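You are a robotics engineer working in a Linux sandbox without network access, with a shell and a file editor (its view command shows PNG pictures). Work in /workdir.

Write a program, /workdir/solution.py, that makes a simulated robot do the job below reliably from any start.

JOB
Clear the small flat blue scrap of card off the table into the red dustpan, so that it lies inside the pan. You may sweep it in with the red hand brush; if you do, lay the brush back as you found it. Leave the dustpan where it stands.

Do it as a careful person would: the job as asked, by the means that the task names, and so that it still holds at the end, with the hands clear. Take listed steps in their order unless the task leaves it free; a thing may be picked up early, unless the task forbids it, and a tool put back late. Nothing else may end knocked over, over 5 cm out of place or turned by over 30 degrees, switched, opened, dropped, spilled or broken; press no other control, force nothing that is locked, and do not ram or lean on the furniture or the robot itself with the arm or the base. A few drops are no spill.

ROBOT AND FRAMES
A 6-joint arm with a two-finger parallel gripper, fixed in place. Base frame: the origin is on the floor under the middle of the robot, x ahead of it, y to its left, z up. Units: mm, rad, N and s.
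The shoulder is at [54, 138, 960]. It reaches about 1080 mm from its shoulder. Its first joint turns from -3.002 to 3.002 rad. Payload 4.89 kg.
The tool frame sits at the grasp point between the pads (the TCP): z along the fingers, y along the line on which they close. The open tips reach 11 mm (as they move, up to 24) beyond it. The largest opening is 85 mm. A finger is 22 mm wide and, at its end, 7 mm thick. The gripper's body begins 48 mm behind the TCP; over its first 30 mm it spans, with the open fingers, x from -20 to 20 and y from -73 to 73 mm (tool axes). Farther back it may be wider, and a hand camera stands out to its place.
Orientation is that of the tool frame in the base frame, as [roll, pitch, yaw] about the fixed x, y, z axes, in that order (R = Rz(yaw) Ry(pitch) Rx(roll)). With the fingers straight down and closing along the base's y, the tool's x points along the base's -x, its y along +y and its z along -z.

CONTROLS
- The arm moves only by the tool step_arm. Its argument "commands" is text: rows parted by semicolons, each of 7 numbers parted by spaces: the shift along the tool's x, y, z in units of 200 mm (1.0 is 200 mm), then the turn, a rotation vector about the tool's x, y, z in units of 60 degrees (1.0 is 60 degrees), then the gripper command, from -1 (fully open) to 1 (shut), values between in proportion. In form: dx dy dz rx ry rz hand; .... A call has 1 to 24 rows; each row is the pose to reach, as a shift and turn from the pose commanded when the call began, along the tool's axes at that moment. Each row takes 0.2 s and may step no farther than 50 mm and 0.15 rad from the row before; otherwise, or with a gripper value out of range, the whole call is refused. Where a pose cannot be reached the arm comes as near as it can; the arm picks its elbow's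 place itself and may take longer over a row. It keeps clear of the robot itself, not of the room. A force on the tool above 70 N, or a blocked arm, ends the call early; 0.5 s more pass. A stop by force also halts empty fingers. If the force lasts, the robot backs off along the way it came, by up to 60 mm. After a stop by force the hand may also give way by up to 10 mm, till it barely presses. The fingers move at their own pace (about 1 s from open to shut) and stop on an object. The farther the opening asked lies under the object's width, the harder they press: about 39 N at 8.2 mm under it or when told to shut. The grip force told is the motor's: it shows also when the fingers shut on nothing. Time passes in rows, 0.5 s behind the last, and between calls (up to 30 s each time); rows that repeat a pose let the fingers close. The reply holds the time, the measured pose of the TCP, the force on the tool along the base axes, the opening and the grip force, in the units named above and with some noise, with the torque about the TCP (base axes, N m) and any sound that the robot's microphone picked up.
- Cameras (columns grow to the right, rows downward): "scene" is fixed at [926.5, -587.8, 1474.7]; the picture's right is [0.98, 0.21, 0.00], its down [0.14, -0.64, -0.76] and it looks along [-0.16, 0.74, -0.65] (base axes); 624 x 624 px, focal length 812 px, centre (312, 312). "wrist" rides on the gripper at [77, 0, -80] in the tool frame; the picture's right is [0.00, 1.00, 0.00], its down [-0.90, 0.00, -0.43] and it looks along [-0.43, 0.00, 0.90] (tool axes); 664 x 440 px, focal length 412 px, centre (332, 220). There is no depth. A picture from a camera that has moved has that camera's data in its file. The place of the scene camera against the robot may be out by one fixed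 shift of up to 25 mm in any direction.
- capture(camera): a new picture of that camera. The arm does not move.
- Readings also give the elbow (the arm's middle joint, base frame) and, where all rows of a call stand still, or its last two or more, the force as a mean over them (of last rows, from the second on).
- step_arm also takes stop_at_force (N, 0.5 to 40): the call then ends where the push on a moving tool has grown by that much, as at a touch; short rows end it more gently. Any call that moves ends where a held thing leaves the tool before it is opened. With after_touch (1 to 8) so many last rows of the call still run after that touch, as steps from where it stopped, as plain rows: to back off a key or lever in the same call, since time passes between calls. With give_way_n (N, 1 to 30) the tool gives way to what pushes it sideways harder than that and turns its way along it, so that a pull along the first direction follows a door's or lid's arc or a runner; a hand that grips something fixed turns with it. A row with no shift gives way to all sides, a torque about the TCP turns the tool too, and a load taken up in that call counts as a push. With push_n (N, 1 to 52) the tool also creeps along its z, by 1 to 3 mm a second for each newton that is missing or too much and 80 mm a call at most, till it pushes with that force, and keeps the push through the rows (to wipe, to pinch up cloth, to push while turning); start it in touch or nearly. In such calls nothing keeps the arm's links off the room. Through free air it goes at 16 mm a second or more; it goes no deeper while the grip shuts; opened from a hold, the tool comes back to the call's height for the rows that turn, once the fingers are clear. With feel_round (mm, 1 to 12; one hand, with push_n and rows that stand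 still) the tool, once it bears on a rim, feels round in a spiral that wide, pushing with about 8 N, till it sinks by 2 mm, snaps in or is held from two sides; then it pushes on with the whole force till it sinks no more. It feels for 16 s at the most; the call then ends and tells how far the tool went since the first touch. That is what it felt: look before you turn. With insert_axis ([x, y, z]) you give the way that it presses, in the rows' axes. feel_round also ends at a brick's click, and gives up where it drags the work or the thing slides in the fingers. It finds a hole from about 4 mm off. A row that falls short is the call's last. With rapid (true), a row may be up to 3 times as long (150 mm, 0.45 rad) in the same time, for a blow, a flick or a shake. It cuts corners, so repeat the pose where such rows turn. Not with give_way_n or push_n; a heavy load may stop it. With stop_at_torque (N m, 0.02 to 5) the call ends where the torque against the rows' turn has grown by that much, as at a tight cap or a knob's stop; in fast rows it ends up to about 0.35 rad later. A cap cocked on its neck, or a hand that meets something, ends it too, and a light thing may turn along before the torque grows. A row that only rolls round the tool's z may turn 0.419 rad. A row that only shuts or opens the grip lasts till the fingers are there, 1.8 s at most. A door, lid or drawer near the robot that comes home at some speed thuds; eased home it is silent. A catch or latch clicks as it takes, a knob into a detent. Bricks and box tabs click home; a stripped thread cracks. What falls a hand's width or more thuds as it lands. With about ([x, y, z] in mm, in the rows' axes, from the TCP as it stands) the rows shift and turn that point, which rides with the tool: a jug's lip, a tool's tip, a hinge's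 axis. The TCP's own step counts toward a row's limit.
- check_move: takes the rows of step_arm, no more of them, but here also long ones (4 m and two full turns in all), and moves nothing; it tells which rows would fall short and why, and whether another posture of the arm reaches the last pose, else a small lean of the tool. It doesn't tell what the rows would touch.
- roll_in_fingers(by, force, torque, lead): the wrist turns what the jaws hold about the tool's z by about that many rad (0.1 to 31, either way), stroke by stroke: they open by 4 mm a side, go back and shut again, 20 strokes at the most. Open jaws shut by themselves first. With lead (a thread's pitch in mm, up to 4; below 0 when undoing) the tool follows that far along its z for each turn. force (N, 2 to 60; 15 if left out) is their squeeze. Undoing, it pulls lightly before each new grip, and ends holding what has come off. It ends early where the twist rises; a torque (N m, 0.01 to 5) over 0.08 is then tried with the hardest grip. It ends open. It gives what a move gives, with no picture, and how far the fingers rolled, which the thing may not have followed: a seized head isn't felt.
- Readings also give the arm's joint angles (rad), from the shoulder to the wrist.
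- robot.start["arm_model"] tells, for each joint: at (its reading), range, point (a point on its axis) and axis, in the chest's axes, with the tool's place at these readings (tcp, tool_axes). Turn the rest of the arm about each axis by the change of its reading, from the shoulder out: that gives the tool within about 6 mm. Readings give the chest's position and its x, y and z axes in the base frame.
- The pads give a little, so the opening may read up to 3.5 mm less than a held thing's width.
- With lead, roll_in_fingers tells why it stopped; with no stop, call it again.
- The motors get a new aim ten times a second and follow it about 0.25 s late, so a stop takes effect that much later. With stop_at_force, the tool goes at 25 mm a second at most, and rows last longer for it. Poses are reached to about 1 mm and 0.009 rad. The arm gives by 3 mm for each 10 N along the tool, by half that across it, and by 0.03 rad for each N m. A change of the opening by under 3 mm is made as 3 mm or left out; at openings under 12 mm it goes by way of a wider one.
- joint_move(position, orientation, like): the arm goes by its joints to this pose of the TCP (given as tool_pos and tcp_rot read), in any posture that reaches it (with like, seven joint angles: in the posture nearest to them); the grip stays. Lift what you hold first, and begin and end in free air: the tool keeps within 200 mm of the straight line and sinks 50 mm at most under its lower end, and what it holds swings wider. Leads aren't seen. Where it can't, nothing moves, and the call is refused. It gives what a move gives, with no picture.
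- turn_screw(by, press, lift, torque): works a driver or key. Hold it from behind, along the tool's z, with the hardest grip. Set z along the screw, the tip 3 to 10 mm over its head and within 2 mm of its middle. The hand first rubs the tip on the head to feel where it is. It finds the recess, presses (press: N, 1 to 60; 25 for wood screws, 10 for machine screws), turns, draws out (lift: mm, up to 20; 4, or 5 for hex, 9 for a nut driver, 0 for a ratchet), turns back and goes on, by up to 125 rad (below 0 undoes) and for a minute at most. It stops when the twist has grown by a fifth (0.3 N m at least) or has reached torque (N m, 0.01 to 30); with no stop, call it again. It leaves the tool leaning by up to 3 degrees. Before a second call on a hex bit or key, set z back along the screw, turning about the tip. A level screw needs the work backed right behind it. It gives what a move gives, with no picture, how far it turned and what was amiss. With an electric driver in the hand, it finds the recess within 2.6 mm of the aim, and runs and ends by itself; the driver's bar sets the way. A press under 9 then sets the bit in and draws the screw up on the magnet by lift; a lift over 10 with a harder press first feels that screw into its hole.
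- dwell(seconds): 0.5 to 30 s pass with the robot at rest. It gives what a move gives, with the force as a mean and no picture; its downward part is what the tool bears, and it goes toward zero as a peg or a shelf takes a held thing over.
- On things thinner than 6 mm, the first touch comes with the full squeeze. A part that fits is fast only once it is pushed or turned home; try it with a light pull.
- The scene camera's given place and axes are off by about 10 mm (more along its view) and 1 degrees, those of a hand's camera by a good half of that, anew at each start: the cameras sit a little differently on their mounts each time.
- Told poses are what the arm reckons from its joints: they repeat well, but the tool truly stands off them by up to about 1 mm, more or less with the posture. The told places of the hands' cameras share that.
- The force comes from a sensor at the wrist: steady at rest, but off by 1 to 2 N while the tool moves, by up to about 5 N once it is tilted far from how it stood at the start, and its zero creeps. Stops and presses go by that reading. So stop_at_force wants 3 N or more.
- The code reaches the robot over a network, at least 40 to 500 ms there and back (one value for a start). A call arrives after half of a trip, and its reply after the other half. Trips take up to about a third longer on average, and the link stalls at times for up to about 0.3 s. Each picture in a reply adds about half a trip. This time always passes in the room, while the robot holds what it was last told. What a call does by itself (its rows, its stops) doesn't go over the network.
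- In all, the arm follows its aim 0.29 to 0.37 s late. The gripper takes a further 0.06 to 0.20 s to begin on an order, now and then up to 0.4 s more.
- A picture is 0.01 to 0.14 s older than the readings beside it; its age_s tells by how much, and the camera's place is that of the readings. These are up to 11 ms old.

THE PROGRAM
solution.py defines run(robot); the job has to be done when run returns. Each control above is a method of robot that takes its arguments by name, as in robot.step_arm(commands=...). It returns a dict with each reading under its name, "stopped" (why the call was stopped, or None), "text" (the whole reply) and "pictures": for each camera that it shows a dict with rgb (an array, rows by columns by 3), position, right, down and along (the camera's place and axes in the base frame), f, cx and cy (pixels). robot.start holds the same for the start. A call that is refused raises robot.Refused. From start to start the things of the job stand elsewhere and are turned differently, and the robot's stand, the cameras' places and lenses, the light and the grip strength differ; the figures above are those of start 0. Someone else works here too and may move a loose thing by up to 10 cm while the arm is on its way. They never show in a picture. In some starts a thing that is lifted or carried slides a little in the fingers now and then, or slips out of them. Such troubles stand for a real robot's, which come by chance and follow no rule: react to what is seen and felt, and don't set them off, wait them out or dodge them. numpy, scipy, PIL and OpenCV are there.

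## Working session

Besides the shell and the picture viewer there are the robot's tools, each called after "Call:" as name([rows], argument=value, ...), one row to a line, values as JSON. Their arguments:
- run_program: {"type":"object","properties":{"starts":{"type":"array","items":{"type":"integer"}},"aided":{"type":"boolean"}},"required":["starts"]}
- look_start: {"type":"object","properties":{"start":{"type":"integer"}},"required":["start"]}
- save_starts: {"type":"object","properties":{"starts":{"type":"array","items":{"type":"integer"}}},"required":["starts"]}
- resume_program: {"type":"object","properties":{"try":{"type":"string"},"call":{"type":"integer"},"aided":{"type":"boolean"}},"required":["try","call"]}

Start 0 reads:
time_s: 0.0
tool_pos: [570.7, 157.7, 1136.8]
tcp_rot: [3.141, 0.0, -3.142]
force: [0.0, 0.0, 0.0]
torque: [0.0, 0.0, 0.0]
grip_width: 85.3
grasp_force: 0.0
joint angles: [0.047, 0.059, 0.0, 1.525, 1.585, 1.571, 0.047]
elbow: [85.0, 8.1, 1384.0]
chest position: [0.1, 0.0, 959.9]
chest axes: [[1.0, -0.0002, 0.0], [0.0002, 1.0, 0.0], [0.0, 0.0, 1.0]]
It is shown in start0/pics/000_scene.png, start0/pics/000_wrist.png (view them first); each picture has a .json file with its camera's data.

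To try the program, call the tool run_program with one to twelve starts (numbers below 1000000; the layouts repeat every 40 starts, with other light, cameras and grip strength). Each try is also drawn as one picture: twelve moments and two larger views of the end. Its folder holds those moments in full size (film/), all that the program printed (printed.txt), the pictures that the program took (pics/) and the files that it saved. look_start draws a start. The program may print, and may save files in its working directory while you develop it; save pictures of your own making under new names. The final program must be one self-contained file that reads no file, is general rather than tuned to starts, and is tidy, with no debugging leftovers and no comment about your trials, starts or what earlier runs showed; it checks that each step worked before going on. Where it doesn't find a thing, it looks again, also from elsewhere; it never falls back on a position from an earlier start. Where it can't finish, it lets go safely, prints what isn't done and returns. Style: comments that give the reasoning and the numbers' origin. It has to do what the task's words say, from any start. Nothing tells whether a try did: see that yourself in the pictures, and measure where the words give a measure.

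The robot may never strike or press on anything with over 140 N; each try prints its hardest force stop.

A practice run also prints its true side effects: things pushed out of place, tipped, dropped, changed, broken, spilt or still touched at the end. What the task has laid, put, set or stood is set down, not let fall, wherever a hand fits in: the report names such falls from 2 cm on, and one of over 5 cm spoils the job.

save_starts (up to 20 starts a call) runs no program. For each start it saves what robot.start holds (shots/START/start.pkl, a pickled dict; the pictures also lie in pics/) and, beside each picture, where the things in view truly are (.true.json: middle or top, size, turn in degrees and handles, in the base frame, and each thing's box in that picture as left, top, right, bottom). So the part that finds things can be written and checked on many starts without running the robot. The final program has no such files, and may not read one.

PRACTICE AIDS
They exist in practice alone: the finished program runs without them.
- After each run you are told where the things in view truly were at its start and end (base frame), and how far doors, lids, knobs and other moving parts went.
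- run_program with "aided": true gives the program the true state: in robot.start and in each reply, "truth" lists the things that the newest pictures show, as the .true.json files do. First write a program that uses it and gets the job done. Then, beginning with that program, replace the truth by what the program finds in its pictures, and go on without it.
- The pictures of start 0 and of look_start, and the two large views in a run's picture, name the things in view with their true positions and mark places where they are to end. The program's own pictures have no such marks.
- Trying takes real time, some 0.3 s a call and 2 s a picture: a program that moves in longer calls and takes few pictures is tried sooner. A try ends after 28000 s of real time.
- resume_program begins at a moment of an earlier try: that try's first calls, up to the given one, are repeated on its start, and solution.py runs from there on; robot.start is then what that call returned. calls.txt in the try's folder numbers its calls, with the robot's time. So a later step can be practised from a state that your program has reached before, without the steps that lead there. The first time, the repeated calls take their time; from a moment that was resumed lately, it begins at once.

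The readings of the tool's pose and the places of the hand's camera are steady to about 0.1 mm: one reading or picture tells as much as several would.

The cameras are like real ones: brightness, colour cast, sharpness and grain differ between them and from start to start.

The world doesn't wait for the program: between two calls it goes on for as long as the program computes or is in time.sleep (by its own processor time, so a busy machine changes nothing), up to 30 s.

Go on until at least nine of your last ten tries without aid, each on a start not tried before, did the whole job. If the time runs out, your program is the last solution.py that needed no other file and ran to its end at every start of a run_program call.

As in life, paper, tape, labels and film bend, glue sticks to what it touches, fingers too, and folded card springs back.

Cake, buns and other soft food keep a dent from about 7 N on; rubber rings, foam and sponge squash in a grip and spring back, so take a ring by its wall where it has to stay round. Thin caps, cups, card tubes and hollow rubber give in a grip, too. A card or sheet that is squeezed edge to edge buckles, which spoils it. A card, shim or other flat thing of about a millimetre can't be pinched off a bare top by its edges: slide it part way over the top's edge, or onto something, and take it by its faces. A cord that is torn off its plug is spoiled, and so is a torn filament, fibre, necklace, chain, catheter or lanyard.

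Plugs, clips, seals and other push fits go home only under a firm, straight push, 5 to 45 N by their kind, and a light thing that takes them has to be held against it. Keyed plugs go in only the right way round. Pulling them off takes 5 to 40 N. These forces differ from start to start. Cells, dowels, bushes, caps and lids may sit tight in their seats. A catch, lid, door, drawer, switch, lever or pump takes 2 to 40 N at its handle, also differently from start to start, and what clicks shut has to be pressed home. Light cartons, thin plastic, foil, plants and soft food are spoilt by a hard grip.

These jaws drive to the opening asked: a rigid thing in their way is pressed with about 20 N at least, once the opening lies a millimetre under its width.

```bash
cd /workdir; ls -laR . | head -50; cat start0/pics/*.json
```

```text
.:
total 16
drwxr-xr-x  4 agent agent 4096 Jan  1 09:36 .
drwxr-xr-x 22 root  root  4096 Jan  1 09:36 ..
drwxr-xr-x  2 agent agent 4096 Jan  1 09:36 pics
drwxr-xr-x  3 agent agent 4096 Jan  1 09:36 start0

./pics:
total 8
drwxr-xr-x 2 agent agent 4096 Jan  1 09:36 .
drwxr-xr-x 4 agent agent 4096 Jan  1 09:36 ..

./start0:
total 12
drwxr-xr-x 3 agent agent 4096 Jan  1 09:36 .
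drwxr-xr-x 4 agent agent 4096 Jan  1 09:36 ..
drwxr-xr-x 2 agent agent 4096 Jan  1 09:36 pics

./start0/pics:
total 824
drwxr-xr-x 2 agent agent   4096 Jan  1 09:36 .
drwxr-xr-x 3 agent agent   4096 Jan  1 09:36 ..
-rw-r--r-- 1 agent agent    195 Jan  1  1970 000_scene.json
-rw-r--r-- 1 agent agent 488863 Jan  1  1970 000_scene.png
-rw-r--r-- 1 agent agent    194 Jan  1  1970 000_wrist.json
-rw-r--r-- 1 agent agent 334957 Jan  1  1970 000_wrist.png
{"position": [926.5, -587.8, 1474.7], "right": [0.9771, 0.213, 0.0], "down": [0.1387, -0.6365, -0.7587], "along": [-0.1616, 0.7413, -0.6514], "f": 812.1, "cx": 312.0, "cy": 312.0, "age_s": 0.029}{"position": [493.1, 159.5, 1216.5], "right": [0.0003, 1.0, -0.0003], "down": [0.9031, -0.0001, 0.4294], "along": [0.4294, -0.0004, -0.9031], "f": 412.3, "cx": 332.0, "cy": 220.0, "age_s": 0.04}
```

View /workdir/start0/pics/000_scene.png

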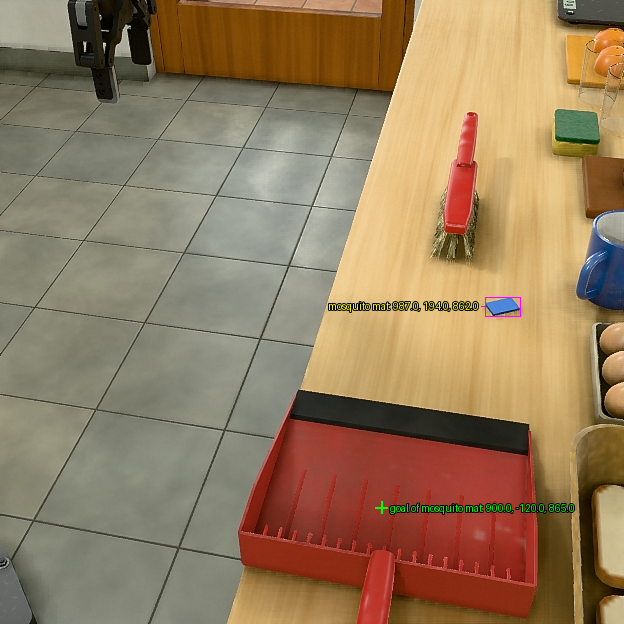

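View /workdir/start0/pics/000_wrist.png

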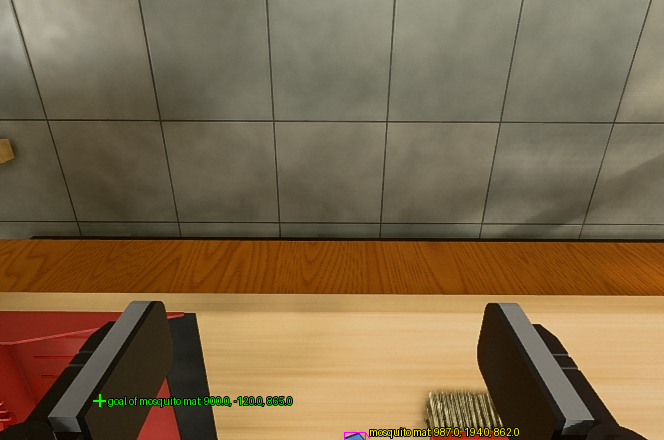

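Call:
save_starts(starts=[0,1,2,3,4,5,6,7,8,9,10,11,12,13,14,15,16,17,18,19])

```text
shots/0: start.pkl, pics/000_scene.true.json, pics/000_wrist.true.json
shots/1: start.pkl, pics/000_scene.true.json, pics/000_wrist.true.json
shots/2: start.pkl, pics/000_scene.true.json, pics/000_wrist.true.json
shots/3: start.pkl, pics/000_scene.true.json, pics/000_wrist.true.json
shots/4: start.pkl, pics/000_scene.true.json, pics/000_wrist.true.json
shots/5: start.pkl, pics/000_scene.true.json, pics/000_wrist.true.json
shots/6: start.pkl, pics/000_scene.true.json, pics/000_wrist.true.json
shots/7: start.pkl, pics/000_scene.true.json, pics/000_wrist.true.json
shots/8: start.pkl, pics/000_scene.true.json, pics/000_wrist.true.json
shots/9: start.pkl, pics/000_scene.true.json, pics/000_wrist.true.json
shots/10: start.pkl, pics/000_scene.true.json, pics/000_wrist.true.json
shots/11: start.pkl, pics/000_scene.true.json, pics/000_wrist.true.json
shots/12: start.pkl, pics/000_scene.true.json, pics/000_wrist.true.json
shots/13: start.pkl, pics/000_scene.true.json, pics/000_wrist.true.json
shots/14: start.pkl, pics/000_scene.true.json, pics/000_wrist.true.json
shots/15: start.pkl, pics/000_scene.true.json, pics/000_wrist.true.json
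shots/16: start.pkl, pics/000_scene.true.json, pics/000_wrist.true.json
shots/17: start.pkl, pics/000_scene.true.json, pics/000_wrist.true.json
shots/18: start.pkl, pics/000_scene.true.json, pics/000_wrist.true.json
shots/19: start.pkl, pics/000_scene.true.json, pics/000_wrist.true.json
```

```bash
cd /workdir; ls -R shots | head -30; cat shots/0/pics/*.true.json; nproc; python3 -c "import cv2,scipy,numpy,sys;print(cv2.__version__,scipy.__version__,numpy.__version__,sys.version)"
```

```text
shots:
0
1
10
11
12
13
14
15
16
17
18
19
2
3
4
5
6
7
8
9

shots/0:
pics
start.pkl

shots/0/pics:
000_scene.json
000_scene.png
000_scene.true.json
{"time_s": 0.0, "things": [{"name": "mosquito mat", "centre": [987.0, 194.0, 862.0], "size": [35.0, 22.0, 4.0], "yaw": 30.0, "tilt": 0, "foot_top_z": [860.0, 864.0], "box": [485, 297, 520, 316]}, {"name": "dustpan", "top": [900.0, -120.0, 865.0], "size": [143.0, 202.0], "yaw": 90.0}]}{"time_s": 0.0, "things": [{"name": "mosquito mat", "centre": [987.0, 194.0, 862.0], "size": [35.0, 22.0, 4.0], "yaw": 30.0, "tilt": 0, "foot_top_z": [860.0, 864.0], "box": [344, 432, 365, 440]}, {"name": "dustpan", "top": [900.0, -120.0, 865.0], "size": [143.0, 202.0], "yaw": 90.0}]}2
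4.12.0 1.16.1 2.3.5 3.13.15 (main, Aug  5 2026, 12:25:43) [GCC 15.3.0]
```

Call:
save_starts(starts=[20,21,22,23,24,25,26,27,28,29])

```text
shots/20: start.pkl, pics/000_scene.true.json, pics/000_wrist.true.json
shots/21: start.pkl, pics/000_scene.true.json, pics/000_wrist.true.json
shots/22: start.pkl, pics/000_scene.true.json, pics/000_wrist.true.json
shots/23: start.pkl, pics/000_scene.true.json, pics/000_wrist.true.json
shots/24: start.pkl, pics/000_scene.true.json, pics/000_wrist.true.json
shots/25: start.pkl, pics/000_scene.true.json, pics/000_wrist.true.json
shots/26: start.pkl, pics/000_scene.true.json, pics/000_wrist.true.json
shots/27: start.pkl, pics/000_scene.true.json, pics/000_wrist.true.json
shots/28: start.pkl, pics/000_scene.true.json, pics/000_wrist.true.json
shots/29: start.pkl, pics/000_scene.true.json, pics/000_wrist.true.json
```

```bash
cd /workdir; python3 -c "
import pickle,json
import numpy as np
s=pickle.load(open('shots/0/start.pkl','rb'))
for k,v in s.items():
    if k=='pictures':
        for c,p in v.items(): print(c,{a:(b if a!='rgb' else b.shape) for a,b in p.items()})
    else: print(k,v)
for i in range(20):
    s=pickle.load(open(f'shots/{i}/start.pkl','rb'))
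    t=json.load(open(f'shots/{i}/pics/000_scene.true.json'))
    print(i,s['tool_pos'],s['tcp_rot'],s['pictures']['scene']['position'],[(x['name'],x.get('centre',x.get('top')),x['size'],x['yaw']) for x in t['things']])
"
python3 -c "
import pickle,cv2,numpy as np
for b in range(0,20,6):
    ims=[pickle.load(open(f'/workdir/shots/{i}/start.pkl','rb'))['pictures']['scene']['rgb'] for i in range(b,min(b+6,20))]
    ims=[cv2.resize(i,(624,624)) for i in ims]
    while len(ims)<6: ims.append(ims[0]*0)
    m=np.vstack([np.hstack(ims[:3]),np.hstack(ims[3:])])
    cv2.imwrite(f'/tmp/m{b}.png',m[...,::-1])
"
```

```text
stopped None
text time_s: 0.0
tool_pos: [570.7, 157.7, 1136.8]
tcp_rot: [3.141, 0.0, -3.142]
force: [0.0, 0.0, 0.0]
torque: [0.0, 0.0, 0.0]
grip_width: 85.3
grasp_force: 0.0
joint angles: [0.047, 0.059, 0.0, 1.525, 1.585, 1.571, 0.047]
elbow: [85.0, 8.1, 1384.0]
chest position: [0.1, 0.0, 959.9]
chest axes: [[1.0, -0.0002, 0.0], [0.0002, 1.0, 0.0], [0.0, 0.0, 1.0]]
time_s 0.0
tool_pos [570.7, 157.7, 1136.8]
tcp_rot [3.141, 0.0, -3.142]
force [0.0, 0.0, 0.0]
torque [0.0, 0.0, 0.0]
grip_width 85.3
grasp_force 0.0
joint angles [0.047, 0.059, 0.0, 1.525, 1.585, 1.571, 0.047]
elbow [85.0, 8.1, 1384.0]
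chest position [0.1, 0.0, 959.9]
chest axes [[1.0, -0.0002, 0.0], [0.0002, 1.0, 0.0], [0.0, 0.0, 1.0]]
scene {'position': array([ 926.5, -587.8, 1474.7]), 'right': array([0.9771, 0.213 , 0.    ]), 'down': array([ 0.1387, -0.6365, -0.7587]), 'along': array([-0.1616,  0.7413, -0.6514]), 'f': 812.1, 'cx': 312.0, 'cy': 312.0, 'age_s': 0.029, 'rgb': (624, 624, 3)}
wrist {'position': array([ 493.1,  159.5, 1216.5]), 'right': array([ 3.e-04,  1.e+00, -3.e-04]), 'down': array([ 9.031e-01, -1.000e-04,  4.294e-01]), 'along': array([ 4.294e-01, -4.000e-04, -9.031e-01]), 'f': 412.3, 'cx': 332.0, 'cy': 220.0, 'age_s': 0.04, 'rgb': (440, 664, 3)}
arm_model {'at': [0.0466, 0.05934, 0.0, 1.52489, 1.58458, 1.57097, 0.04643], 'range': [[-2.96706, 2.96706], [-1.65806, 1.95477], [0.0, 0.0], [0.03491, 2.86234], [-1.15192, 4.76475], [-2.96706, 2.96706], [-3.05433, 3.05433]], 'point': [[60.0, 0.0, 0.0], [53.6, 137.9, 0.0], [53.6, 137.9, 0.0], [84.9, 8.2, 424.3], [476.4, 26.4, 418.9], [470.5, 153.3, 418.9], [570.4, 158.0, 319.0]], 'axis': [[0.0, 0.0, 1.0], [-0.0466, 0.9989, 0.0], [0.0, 0.0, 0.0], [-0.0466, 0.9989, 0.0], [0.0466, -0.9989, 0.0], [-0.9989, -0.0466, -0.0003], [0.0003, -0.0001, -1.0]], 'slides': [False, False, False, False, False, False, False], 'tcp': [570.5, 157.9, 176.9], 'tool_axes': [[-1.0, -0.0002, -0.0003], [-0.0002, 1.0, -0.0001], [0.0003, -0.0001, -1.0]]}
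0 [570.7, 157.7, 1136.8] [3.141, 0.0, -3.142] [ 926.5 -587.8 1474.7] [('mosquito mat', [987.0, 194.0, 862.0], [35.0, 22.0, 4.0], 30.0), ('dustpan', [900.0, -120.0, 865.0], [143.0, 202.0], 90.0)]
1 [539.0, 20.3, 1146.2] [3.141, 0.0, -3.141] [1355.3  537.2 1900.6] [('mosquito mat', [849.0, 297.0, 862.0], [35.0, 22.0, 4.0], -165.0), ('dustpan', [900.0, -120.0, 865.0], [143.0, 202.0], 90.0)]
2 [443.4, -319.4, 1135.3] [-3.142, 0.0, 3.142] [1197.4 -124.8 1631.3] [('mosquito mat', [750.0, 155.0, 862.0], [35.0, 22.0, 4.0], -158.0), ('dustpan', [850.0, -120.0, 865.0], [143.0, 202.0], 90.0)]
3 [470.6, 330.8, 1151.1] [3.142, 0.0, -3.141] [1090.5  710.7 1420.8] [('mosquito mat', [846.0, 225.0, 862.0], [35.0, 22.0, 4.0], -88.0), ('dustpan', [900.0, -70.0, 865.0], [143.0, 202.0], 90.0)]
4 [497.1, -258.5, 1195.2] [3.142, 0.0, -3.142] [ 1.3654e+03 -2.0000e-01  1.5353e+03] [('mosquito mat', [802.0, 207.0, 862.0], [35.0, 22.0, 4.0], -24.0), ('dustpan', [892.0, -32.0, 865.0], [143.0, 202.0], -85.0)]
5 [531.6, 210.0, 1163.8] [-3.141, 0.0, 3.141] [1215.1 -123.8 1613.5] [('mosquito mat', [853.0, 220.0, 862.0], [35.0, 22.0, 4.0], 91.0), ('dustpan', [850.0, -120.0, 865.0], [143.0, 202.0], 90.0)]
6 [578.2, 72.3, 1146.4] [3.141, 0.0, -3.141] [1167.2 -260.9 1565.8] [('mosquito mat', [915.0, 233.0, 862.0], [35.0, 22.0, 4.0], 130.0), ('dustpan', [850.0, -70.0, 865.0], [143.0, 202.0], 90.0), ('dustpan', [850.0, -108.0, 892.0], [343.0, 245.0, 64.0], 90.0)]
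7 [353.7, 435.5, 1180.5] [3.142, 0.0, 3.141] [ 757.7  818.5 1595.4] [('mosquito mat', [848.0, 317.0, 862.0], [35.0, 22.0, 4.0], 13.0), ('dustpan', [900.0, -120.0, 865.0], [143.0, 202.0], 90.0)]
8 [411.3, -191.8, 1131.9] [-3.14, -0.002, 3.14] [1032.7 -505.6 1609.3] [('mosquito mat', [856.0, 381.0, 862.0], [35.0, 22.0, 4.0], -124.0), ('dustpan', [890.0, -166.0, 865.0], [143.0, 202.0], -93.0)]
9 [496.3, 29.0, 1205.1] [-3.14, 0.0, 3.14] [1221.6  150.9 1612.4] [('mosquito mat', [833.0, 174.0, 862.0], [35.0, 22.0, 4.0], 31.0), ('dustpan', [900.0, -20.0, 865.0], [143.0, 202.0], 90.0)]
10 [403.8, 215.3, 1145.9] [-3.142, 0.002, 3.141] [1243.3  119.8 1671.7] [('mosquito mat', [954.0, 174.0, 862.0], [35.0, 22.0, 4.0], -84.0), ('dustpan', [950.0, -70.0, 865.0], [143.0, 202.0], 90.0)]
11 [396.1, -361.8, 1203.0] [3.141, 0.0, -3.142] [ 681.  -753.6 1575. ] [('mosquito mat', [790.0, 100.0, 862.0], [35.0, 22.0, 4.0], 82.0), ('dustpan', [893.0, -139.0, 865.0], [143.0, 202.0], 87.0)]
12 [494.2, 80.4, 1166.4] [-3.141, 0.0, 3.141] [ 731.7 -422.7 1607.9] [('mosquito mat', [843.0, 303.0, 862.0], [35.0, 22.0, 4.0], -2.0), ('dustpan', [900.0, -20.0, 865.0], [143.0, 202.0], 90.0)]
13 [314.6, 339.6, 1112.0] [3.141, 0.0, 3.142] [ 976.5  741.1 1481.9] [('mosquito mat', [925.0, 319.0, 862.0], [35.0, 22.0, 4.0], -83.0), ('dustpan', [850.0, -20.0, 865.0], [143.0, 202.0], 90.0)]
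14 [528.3, 165.5, 1142.3] [3.141, 0.0, 3.141] [1225.3  119.3 1613.8] [('mosquito mat', [760.0, 206.0, 862.0], [35.0, 22.0, 4.0], -133.0), ('dustpan', [831.0, -167.0, 865.0], [143.0, 202.0], -87.0)]
15 [540.5, -277.7, 1120.7] [3.141, 0.0, 3.142] [ 799.6 -509.3 1609.8] [('mosquito mat', [911.0, 146.0, 862.0], [35.0, 22.0, 4.0], -60.0), ('dustpan', [850.0, -70.0, 865.0], [143.0, 202.0], 90.0), ('dustpan', [850.0, -108.0, 892.0], [343.0, 245.0, 64.0], 90.0)]
16 [552.7, -261.0, 1121.1] [-3.14, 0.0, -3.141] [1115.  -437.6 1567.2] [('mosquito mat', [879.0, 243.0, 862.0], [35.0, 22.0, 4.0], -79.0), ('dustpan', [900.0, -70.0, 865.0], [143.0, 202.0], 90.0)]
17 [565.7, 193.6, 1134.4] [-3.141, 0.0, 3.141] [ 762.3  588.8 1609.1] [('mosquito mat', [892.0, 277.0, 862.0], [35.0, 22.0, 4.0], -34.0), ('dustpan', [900.0, -70.0, 865.0], [143.0, 202.0], 90.0)]
18 [623.2, 98.8, 1115.6] [3.141, 0.0, -3.141] [ 839.6 -641.5 1524.9] [('mosquito mat', [797.0, 60.0, 862.0], [35.0, 22.0, 4.0], 86.0), ('dustpan', [884.0, -186.0, 865.0], [143.0, 202.0], -88.0)]
19 [482.3, 94.0, 1204.1] [3.141, 0.0, 3.141] [ 809.7 -664.5 1400.3] [('mosquito mat', [966.0, 103.0, 862.0], [35.0, 22.0, 4.0], 87.0), ('dustpan', [900.0, -70.0, 865.0], [143.0, 202.0], 90.0)]
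```

View /tmp/m0.png

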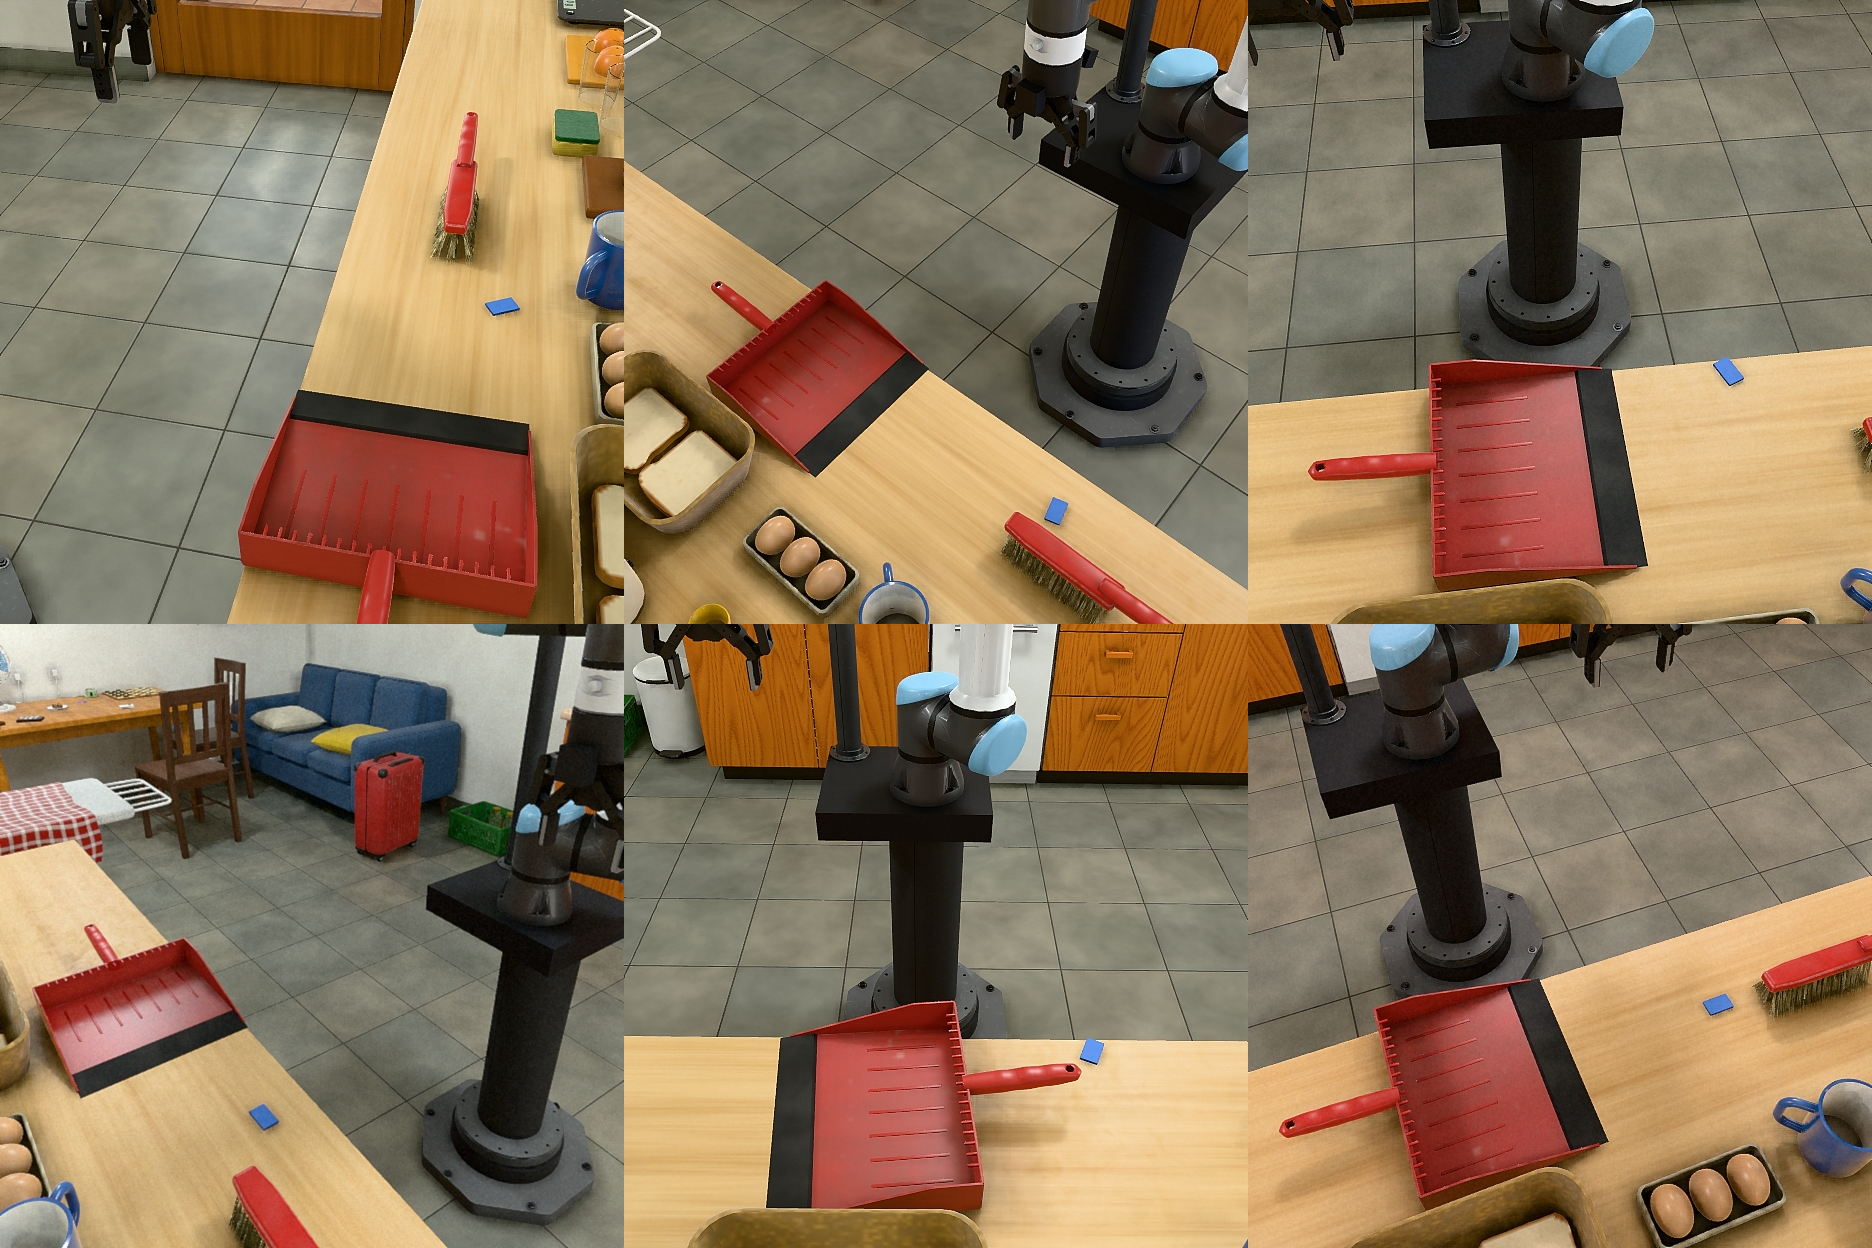

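View /tmp/m6.png

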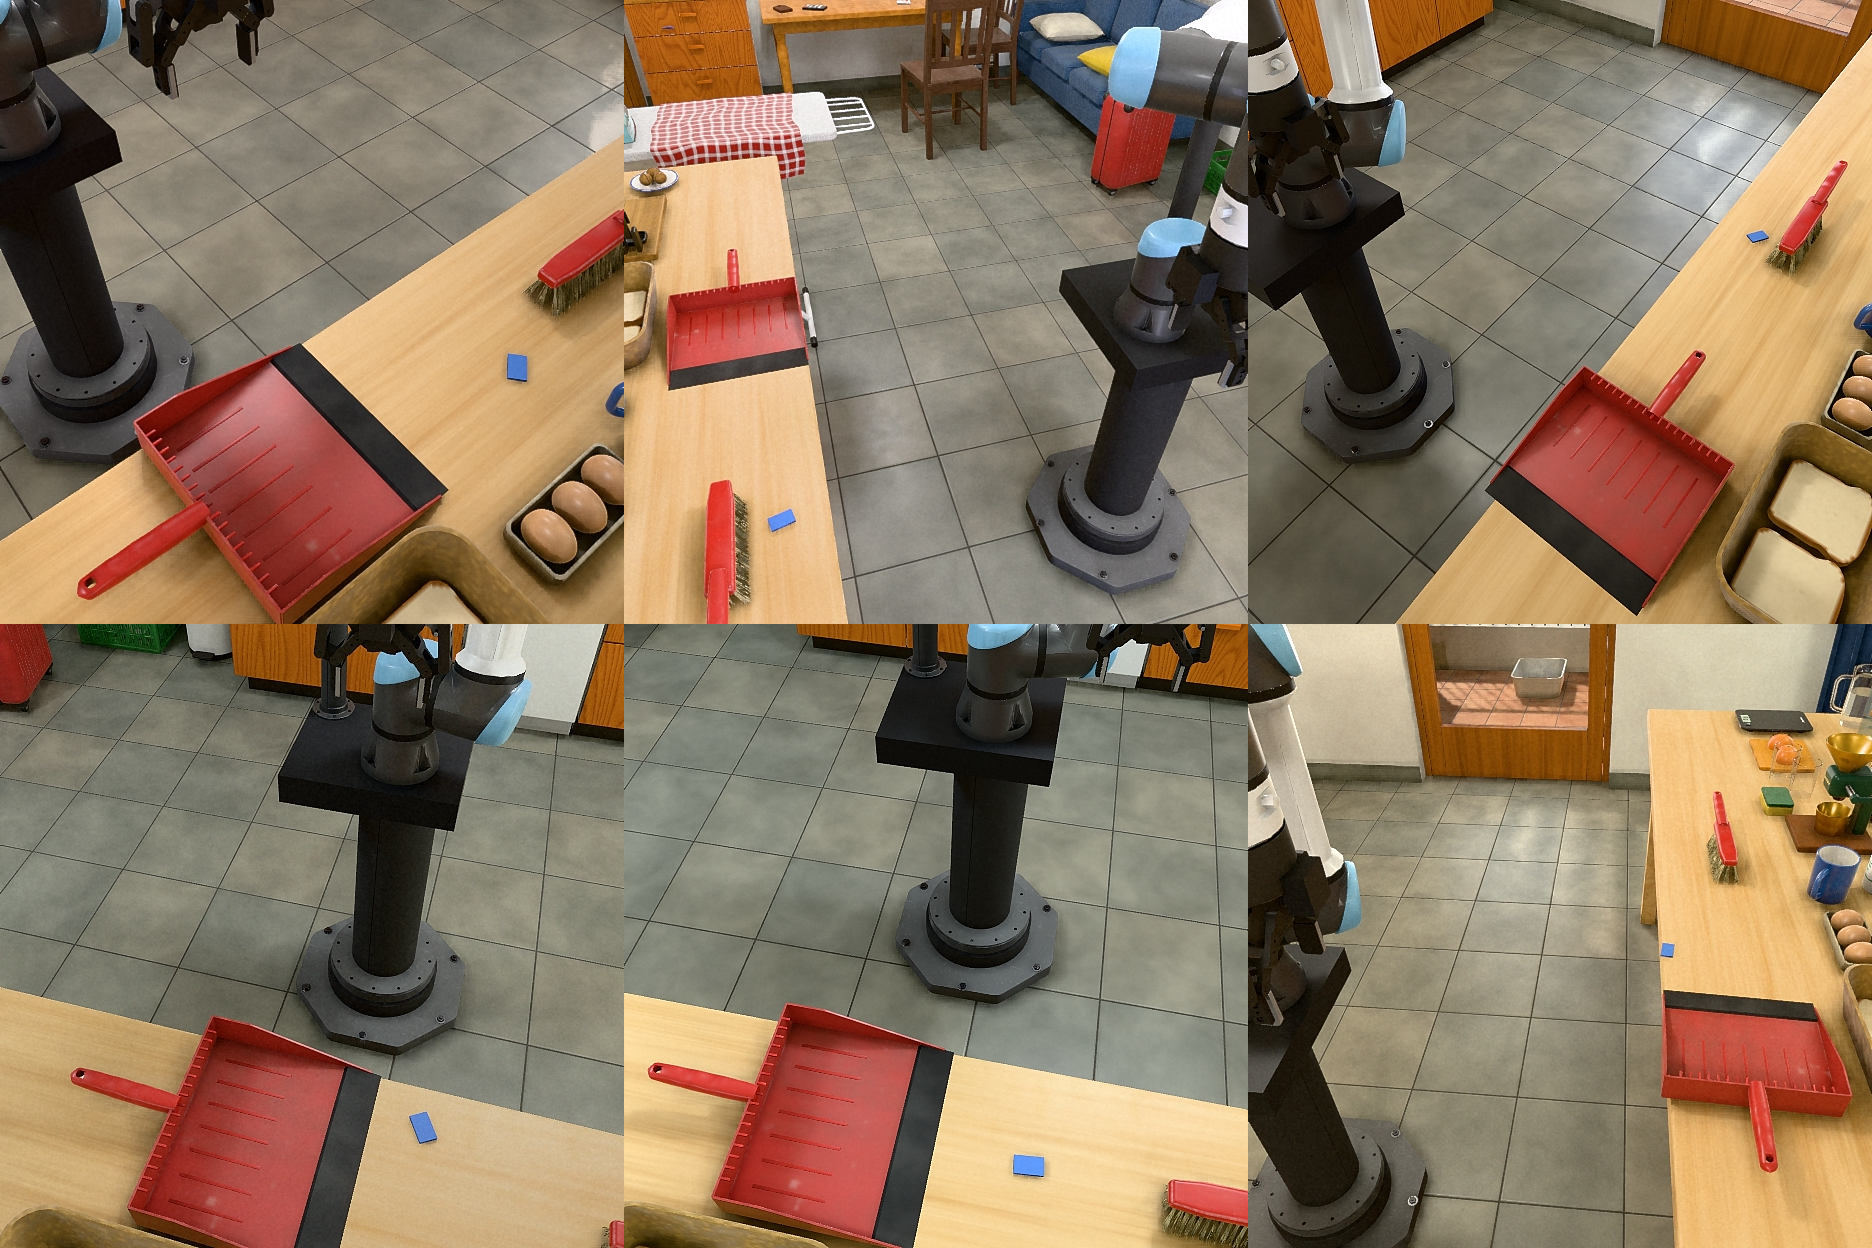

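View /tmp/m12.png

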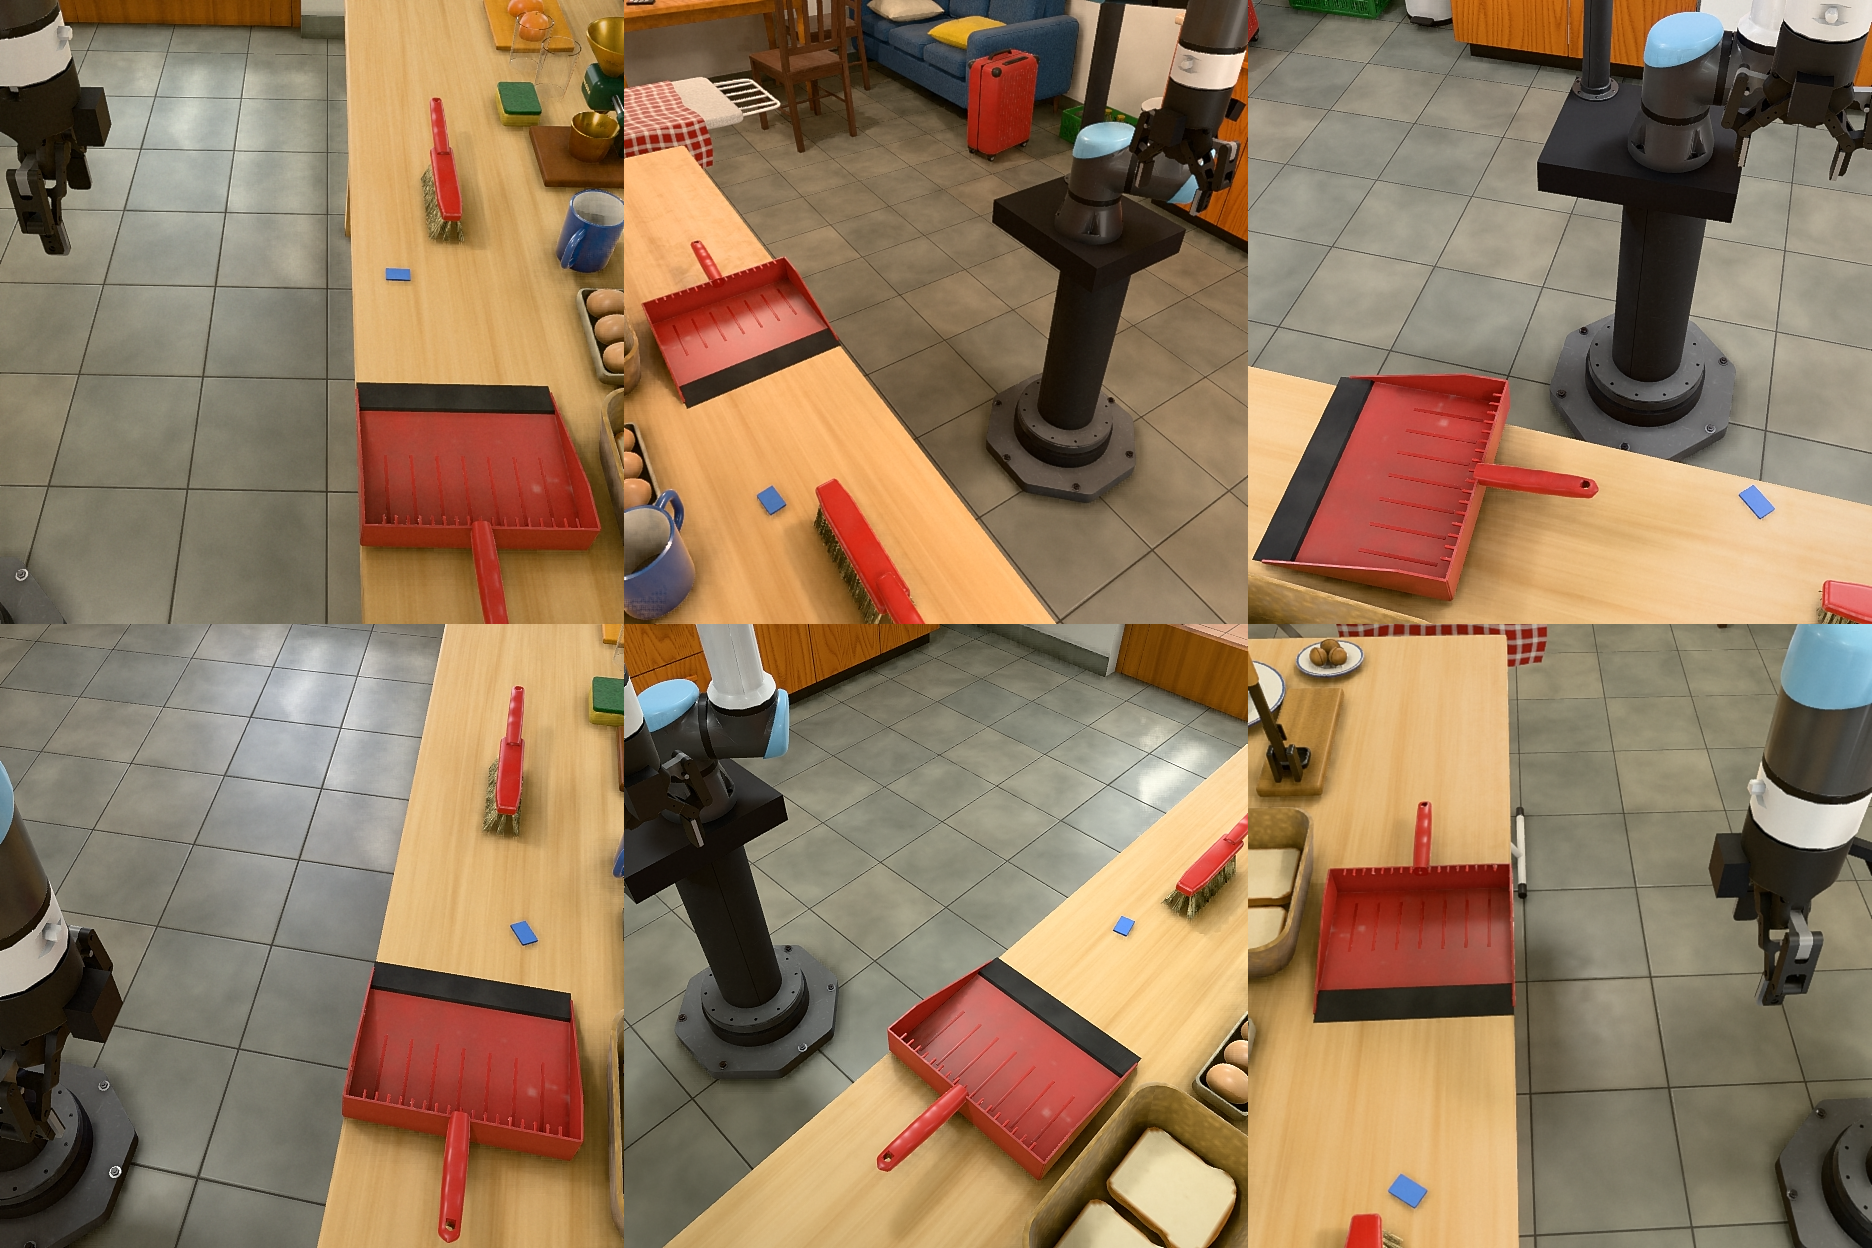

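```bash
cd /workdir; python3 -c "
import pickle,cv2,numpy as np,json
ims=[cv2.resize(pickle.load(open(f'/workdir/shots/{i}/start.pkl','rb'))['pictures']['scene']['rgb'],(468,468),interpolation=cv2.INTER_AREA) for i in range(18,30)]
m=np.vstack([np.hstack(ims[k:k+4]) for k in (0,4,8)])
cv2.imwrite('/tmp/m18.png',m[...,::-1])
for i in range(20,30):
    s=pickle.load(open(f'shots/{i}/start.pkl','rb'))
    t=json.load(open(f'shots/{i}/pics/000_scene.true.json'))
    print(i,s['tool_pos'],s['chest position'],s['pictures']['wrist']['f'],[(x['name'],x.get('centre',x.get('top')),x['size'],x['yaw']) for x in t['things']])
"
cat > solution.py <<'EOF'
import numpy as np, pickle
from scipy.spatial.transform import Rotation as Rot

def run(robot):
    last=[robot.start]
    grip=[-1.0]
    def pose():
        r=last[0]; return np.array(r['tool_pos'],float), Rot.from_euler('xyz',r['tcp_rot']).as_matrix()
    def show(tag):
        r=last[0]; print(tag,r['time_s'],r['tool_pos'],r['tcp_rot'],r['force'],r['grip_width'],r['grasp_force'],r['stopped'],r['joint angles'],list(r.get('pictures',{})))
    def rows(p,R,step=40,g=None):
        p0,R0=pose(); d=R0.T@(np.array(p)-p0); w=Rot.from_matrix(R0.T@R).as_rotvec()
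        n=int(max(1,np.ceil(np.linalg.norm(d)/step),np.ceil(np.linalg.norm(w)/0.14)))
        return [' '.join('%.5f'%v for v in [*(d*k/n/200),*(w*k/n/(np.pi/3)),grip[0]]) for k in range(1,n+1)]
    def go(p,R,step=40,**kw):
        while True:
            rs=rows(p,R,step)
            last[0]=robot.step_arm(commands=';'.join(rs[:24]),**kw)
            if len(rs)<=24 or last[0]['stopped']: break
        show('go')
    def hand(w):
        grip[0]=1-2*w/85
        last[0]=robot.step_arm(commands='0 0 0 0 0 0 %.4f'%grip[0]); show('hand %s'%w)
    def ori(yaw,tilt):
        return Rot.from_euler('z',yaw).as_matrix()@Rot.from_euler('y',-tilt).as_matrix()@np.diag([-1.,1,-1])
    tr=robot.start['truth']; print(tr)
    tr=tr['things'] if isinstance(tr,dict) else tr
    card=[t for t in tr if 'mat' in t['name']][0]; pan=[t for t in tr if 'top' in t][0]
    c=np.array(card['centre'])
    for y in (-120,120,360):
        go([840,y,1120],ori(0,0)); r=robot.capture(camera='wrist')
    print(r['text'])
    yaw=np.radians((card['yaw']+90)%180-90)
    R=ori(yaw,np.radians(15))
    print(robot.check_move(commands=rows([1100,300,900],R,step=1000)[-1]))
    go(c-R[:,2]*130,R); robot.capture(camera='wrist'); hand(40)
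    go(c-R[:,2]*50,R); robot.capture(camera='wrist')
    go(c+[0,0,35]-R[:,2]*22+[0,0,-22],R,step=10)
    p,_=pose()
    go(p-[0,0,24],R,step=2,stop_at_force=4); print(last[0]['text'])
    last[0]=robot.dwell(seconds=0.5); show('dwell')
    p,_=pose()
    go(p+[0,0,3],R); robot.capture(camera='wrist')
    hand(28); hand(20); print(last[0]['text']);robot.capture(camera='wrist')
    p,_=pose()
    go(p+[0,0,25],R,step=8); robot.capture(camera='wrist'); robot.capture(camera='scene')
    p1,_=pose()
    t=np.array(pan['top'])
    go([t[0],t[1]+200,p1[2]],R,step=30)
    go([t[0],t[1]+20,p1[2]],R,step=30); robot.capture(camera='wrist')
    p,_=pose()
    go(p-[0,0,28],R,step=2,stop_at_force=3); print(last[0]['text'])
    p,_=pose()
    go(p+[0,0,1.5],R)
    hand(36); robot.capture(camera='wrist')
    go(p+[0,0,150],R); robot.capture(camera='wrist'); robot.capture(camera='scene')
EOF
```

```text
20 [535.8, 164.8, 1114.0] [0.1, 0.1, 959.9] 412.3 [('mosquito mat', [798.0, 134.0, 862.0], [35.0, 22.0, 4.0], 112.0), ('dustpan', [900.0, -70.0, 865.0], [143.0, 202.0], 90.0)]
21 [523.5, -182.6, 1177.5] [-0.0, 0.3, 960.0] 412.3 [('mosquito mat', [899.0, 272.0, 862.0], [35.0, 22.0, 4.0], -162.0), ('dustpan', [850.0, -70.0, 865.0], [143.0, 202.0], 90.0)]
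22 [559.4, 67.8, 1176.9] [-0.1, -0.1, 959.9] 412.3 [('mosquito mat', [934.0, 168.0, 862.0], [35.0, 22.0, 4.0], 69.0), ('dustpan', [900.0, -20.0, 865.0], [143.0, 202.0], 90.0)]
23 [357.8, 247.6, 1201.2] [0.1, -0.1, 960.1] 412.3 [('mosquito mat', [974.0, 220.0, 862.0], [35.0, 22.0, 4.0], 6.0), ('dustpan', [900.0, -70.0, 865.0], [143.0, 202.0], 90.0)]
24 [599.4, 152.4, 1121.6] [-0.1, 0.1, 960.0] 412.3 [('mosquito mat', [862.0, 219.0, 862.0], [35.0, 22.0, 4.0], -11.0), ('dustpan', [850.0, -70.0, 865.0], [143.0, 202.0], 90.0), ('dustpan', [850.0, -108.0, 892.0], [343.0, 245.0, 64.0], 90.0), ('hand brush', [870.0, 460.0, 899.0], [284.0, 36.0, 78.0], -90.0)]
25 [379.3, 331.3, 1142.2] [0.1, 0.0, 960.0] 412.3 [('mosquito mat', [811.0, 283.0, 862.0], [35.0, 22.0, 4.0], -68.0), ('dustpan', [850.0, -20.0, 865.0], [143.0, 202.0], 90.0)]
26 [531.2, 195.9, 1177.2] [-0.1, 0.2, 960.2] 412.3 [('mosquito mat', [936.0, 289.0, 862.0], [35.0, 22.0, 4.0], -171.0), ('dustpan', [924.0, -51.0, 865.0], [143.0, 202.0], -91.0)]
27 [558.1, -12.2, 1162.7] [0.1, 0.0, 959.9] 412.3 [('mosquito mat', [979.0, 274.0, 862.0], [35.0, 22.0, 4.0], 43.0), ('dustpan', [900.0, -70.0, 865.0], [143.0, 202.0], 90.0)]
28 [553.9, 83.6, 1209.2] [-0.1, -0.1, 959.9] 412.3 [('mosquito mat', [978.0, 174.0, 862.0], [35.0, 22.0, 4.0], 39.0), ('dustpan', [900.0, -120.0, 865.0], [143.0, 202.0], 90.0)]
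29 [338.5, 406.1, 1163.1] [0.1, -0.1, 960.0] 412.3 [('mosquito mat', [923.0, 268.0, 862.0], [35.0, 22.0, 4.0], 172.0), ('dustpan', [900.0, -20.0, 865.0], [143.0, 202.0], 90.0)]
```

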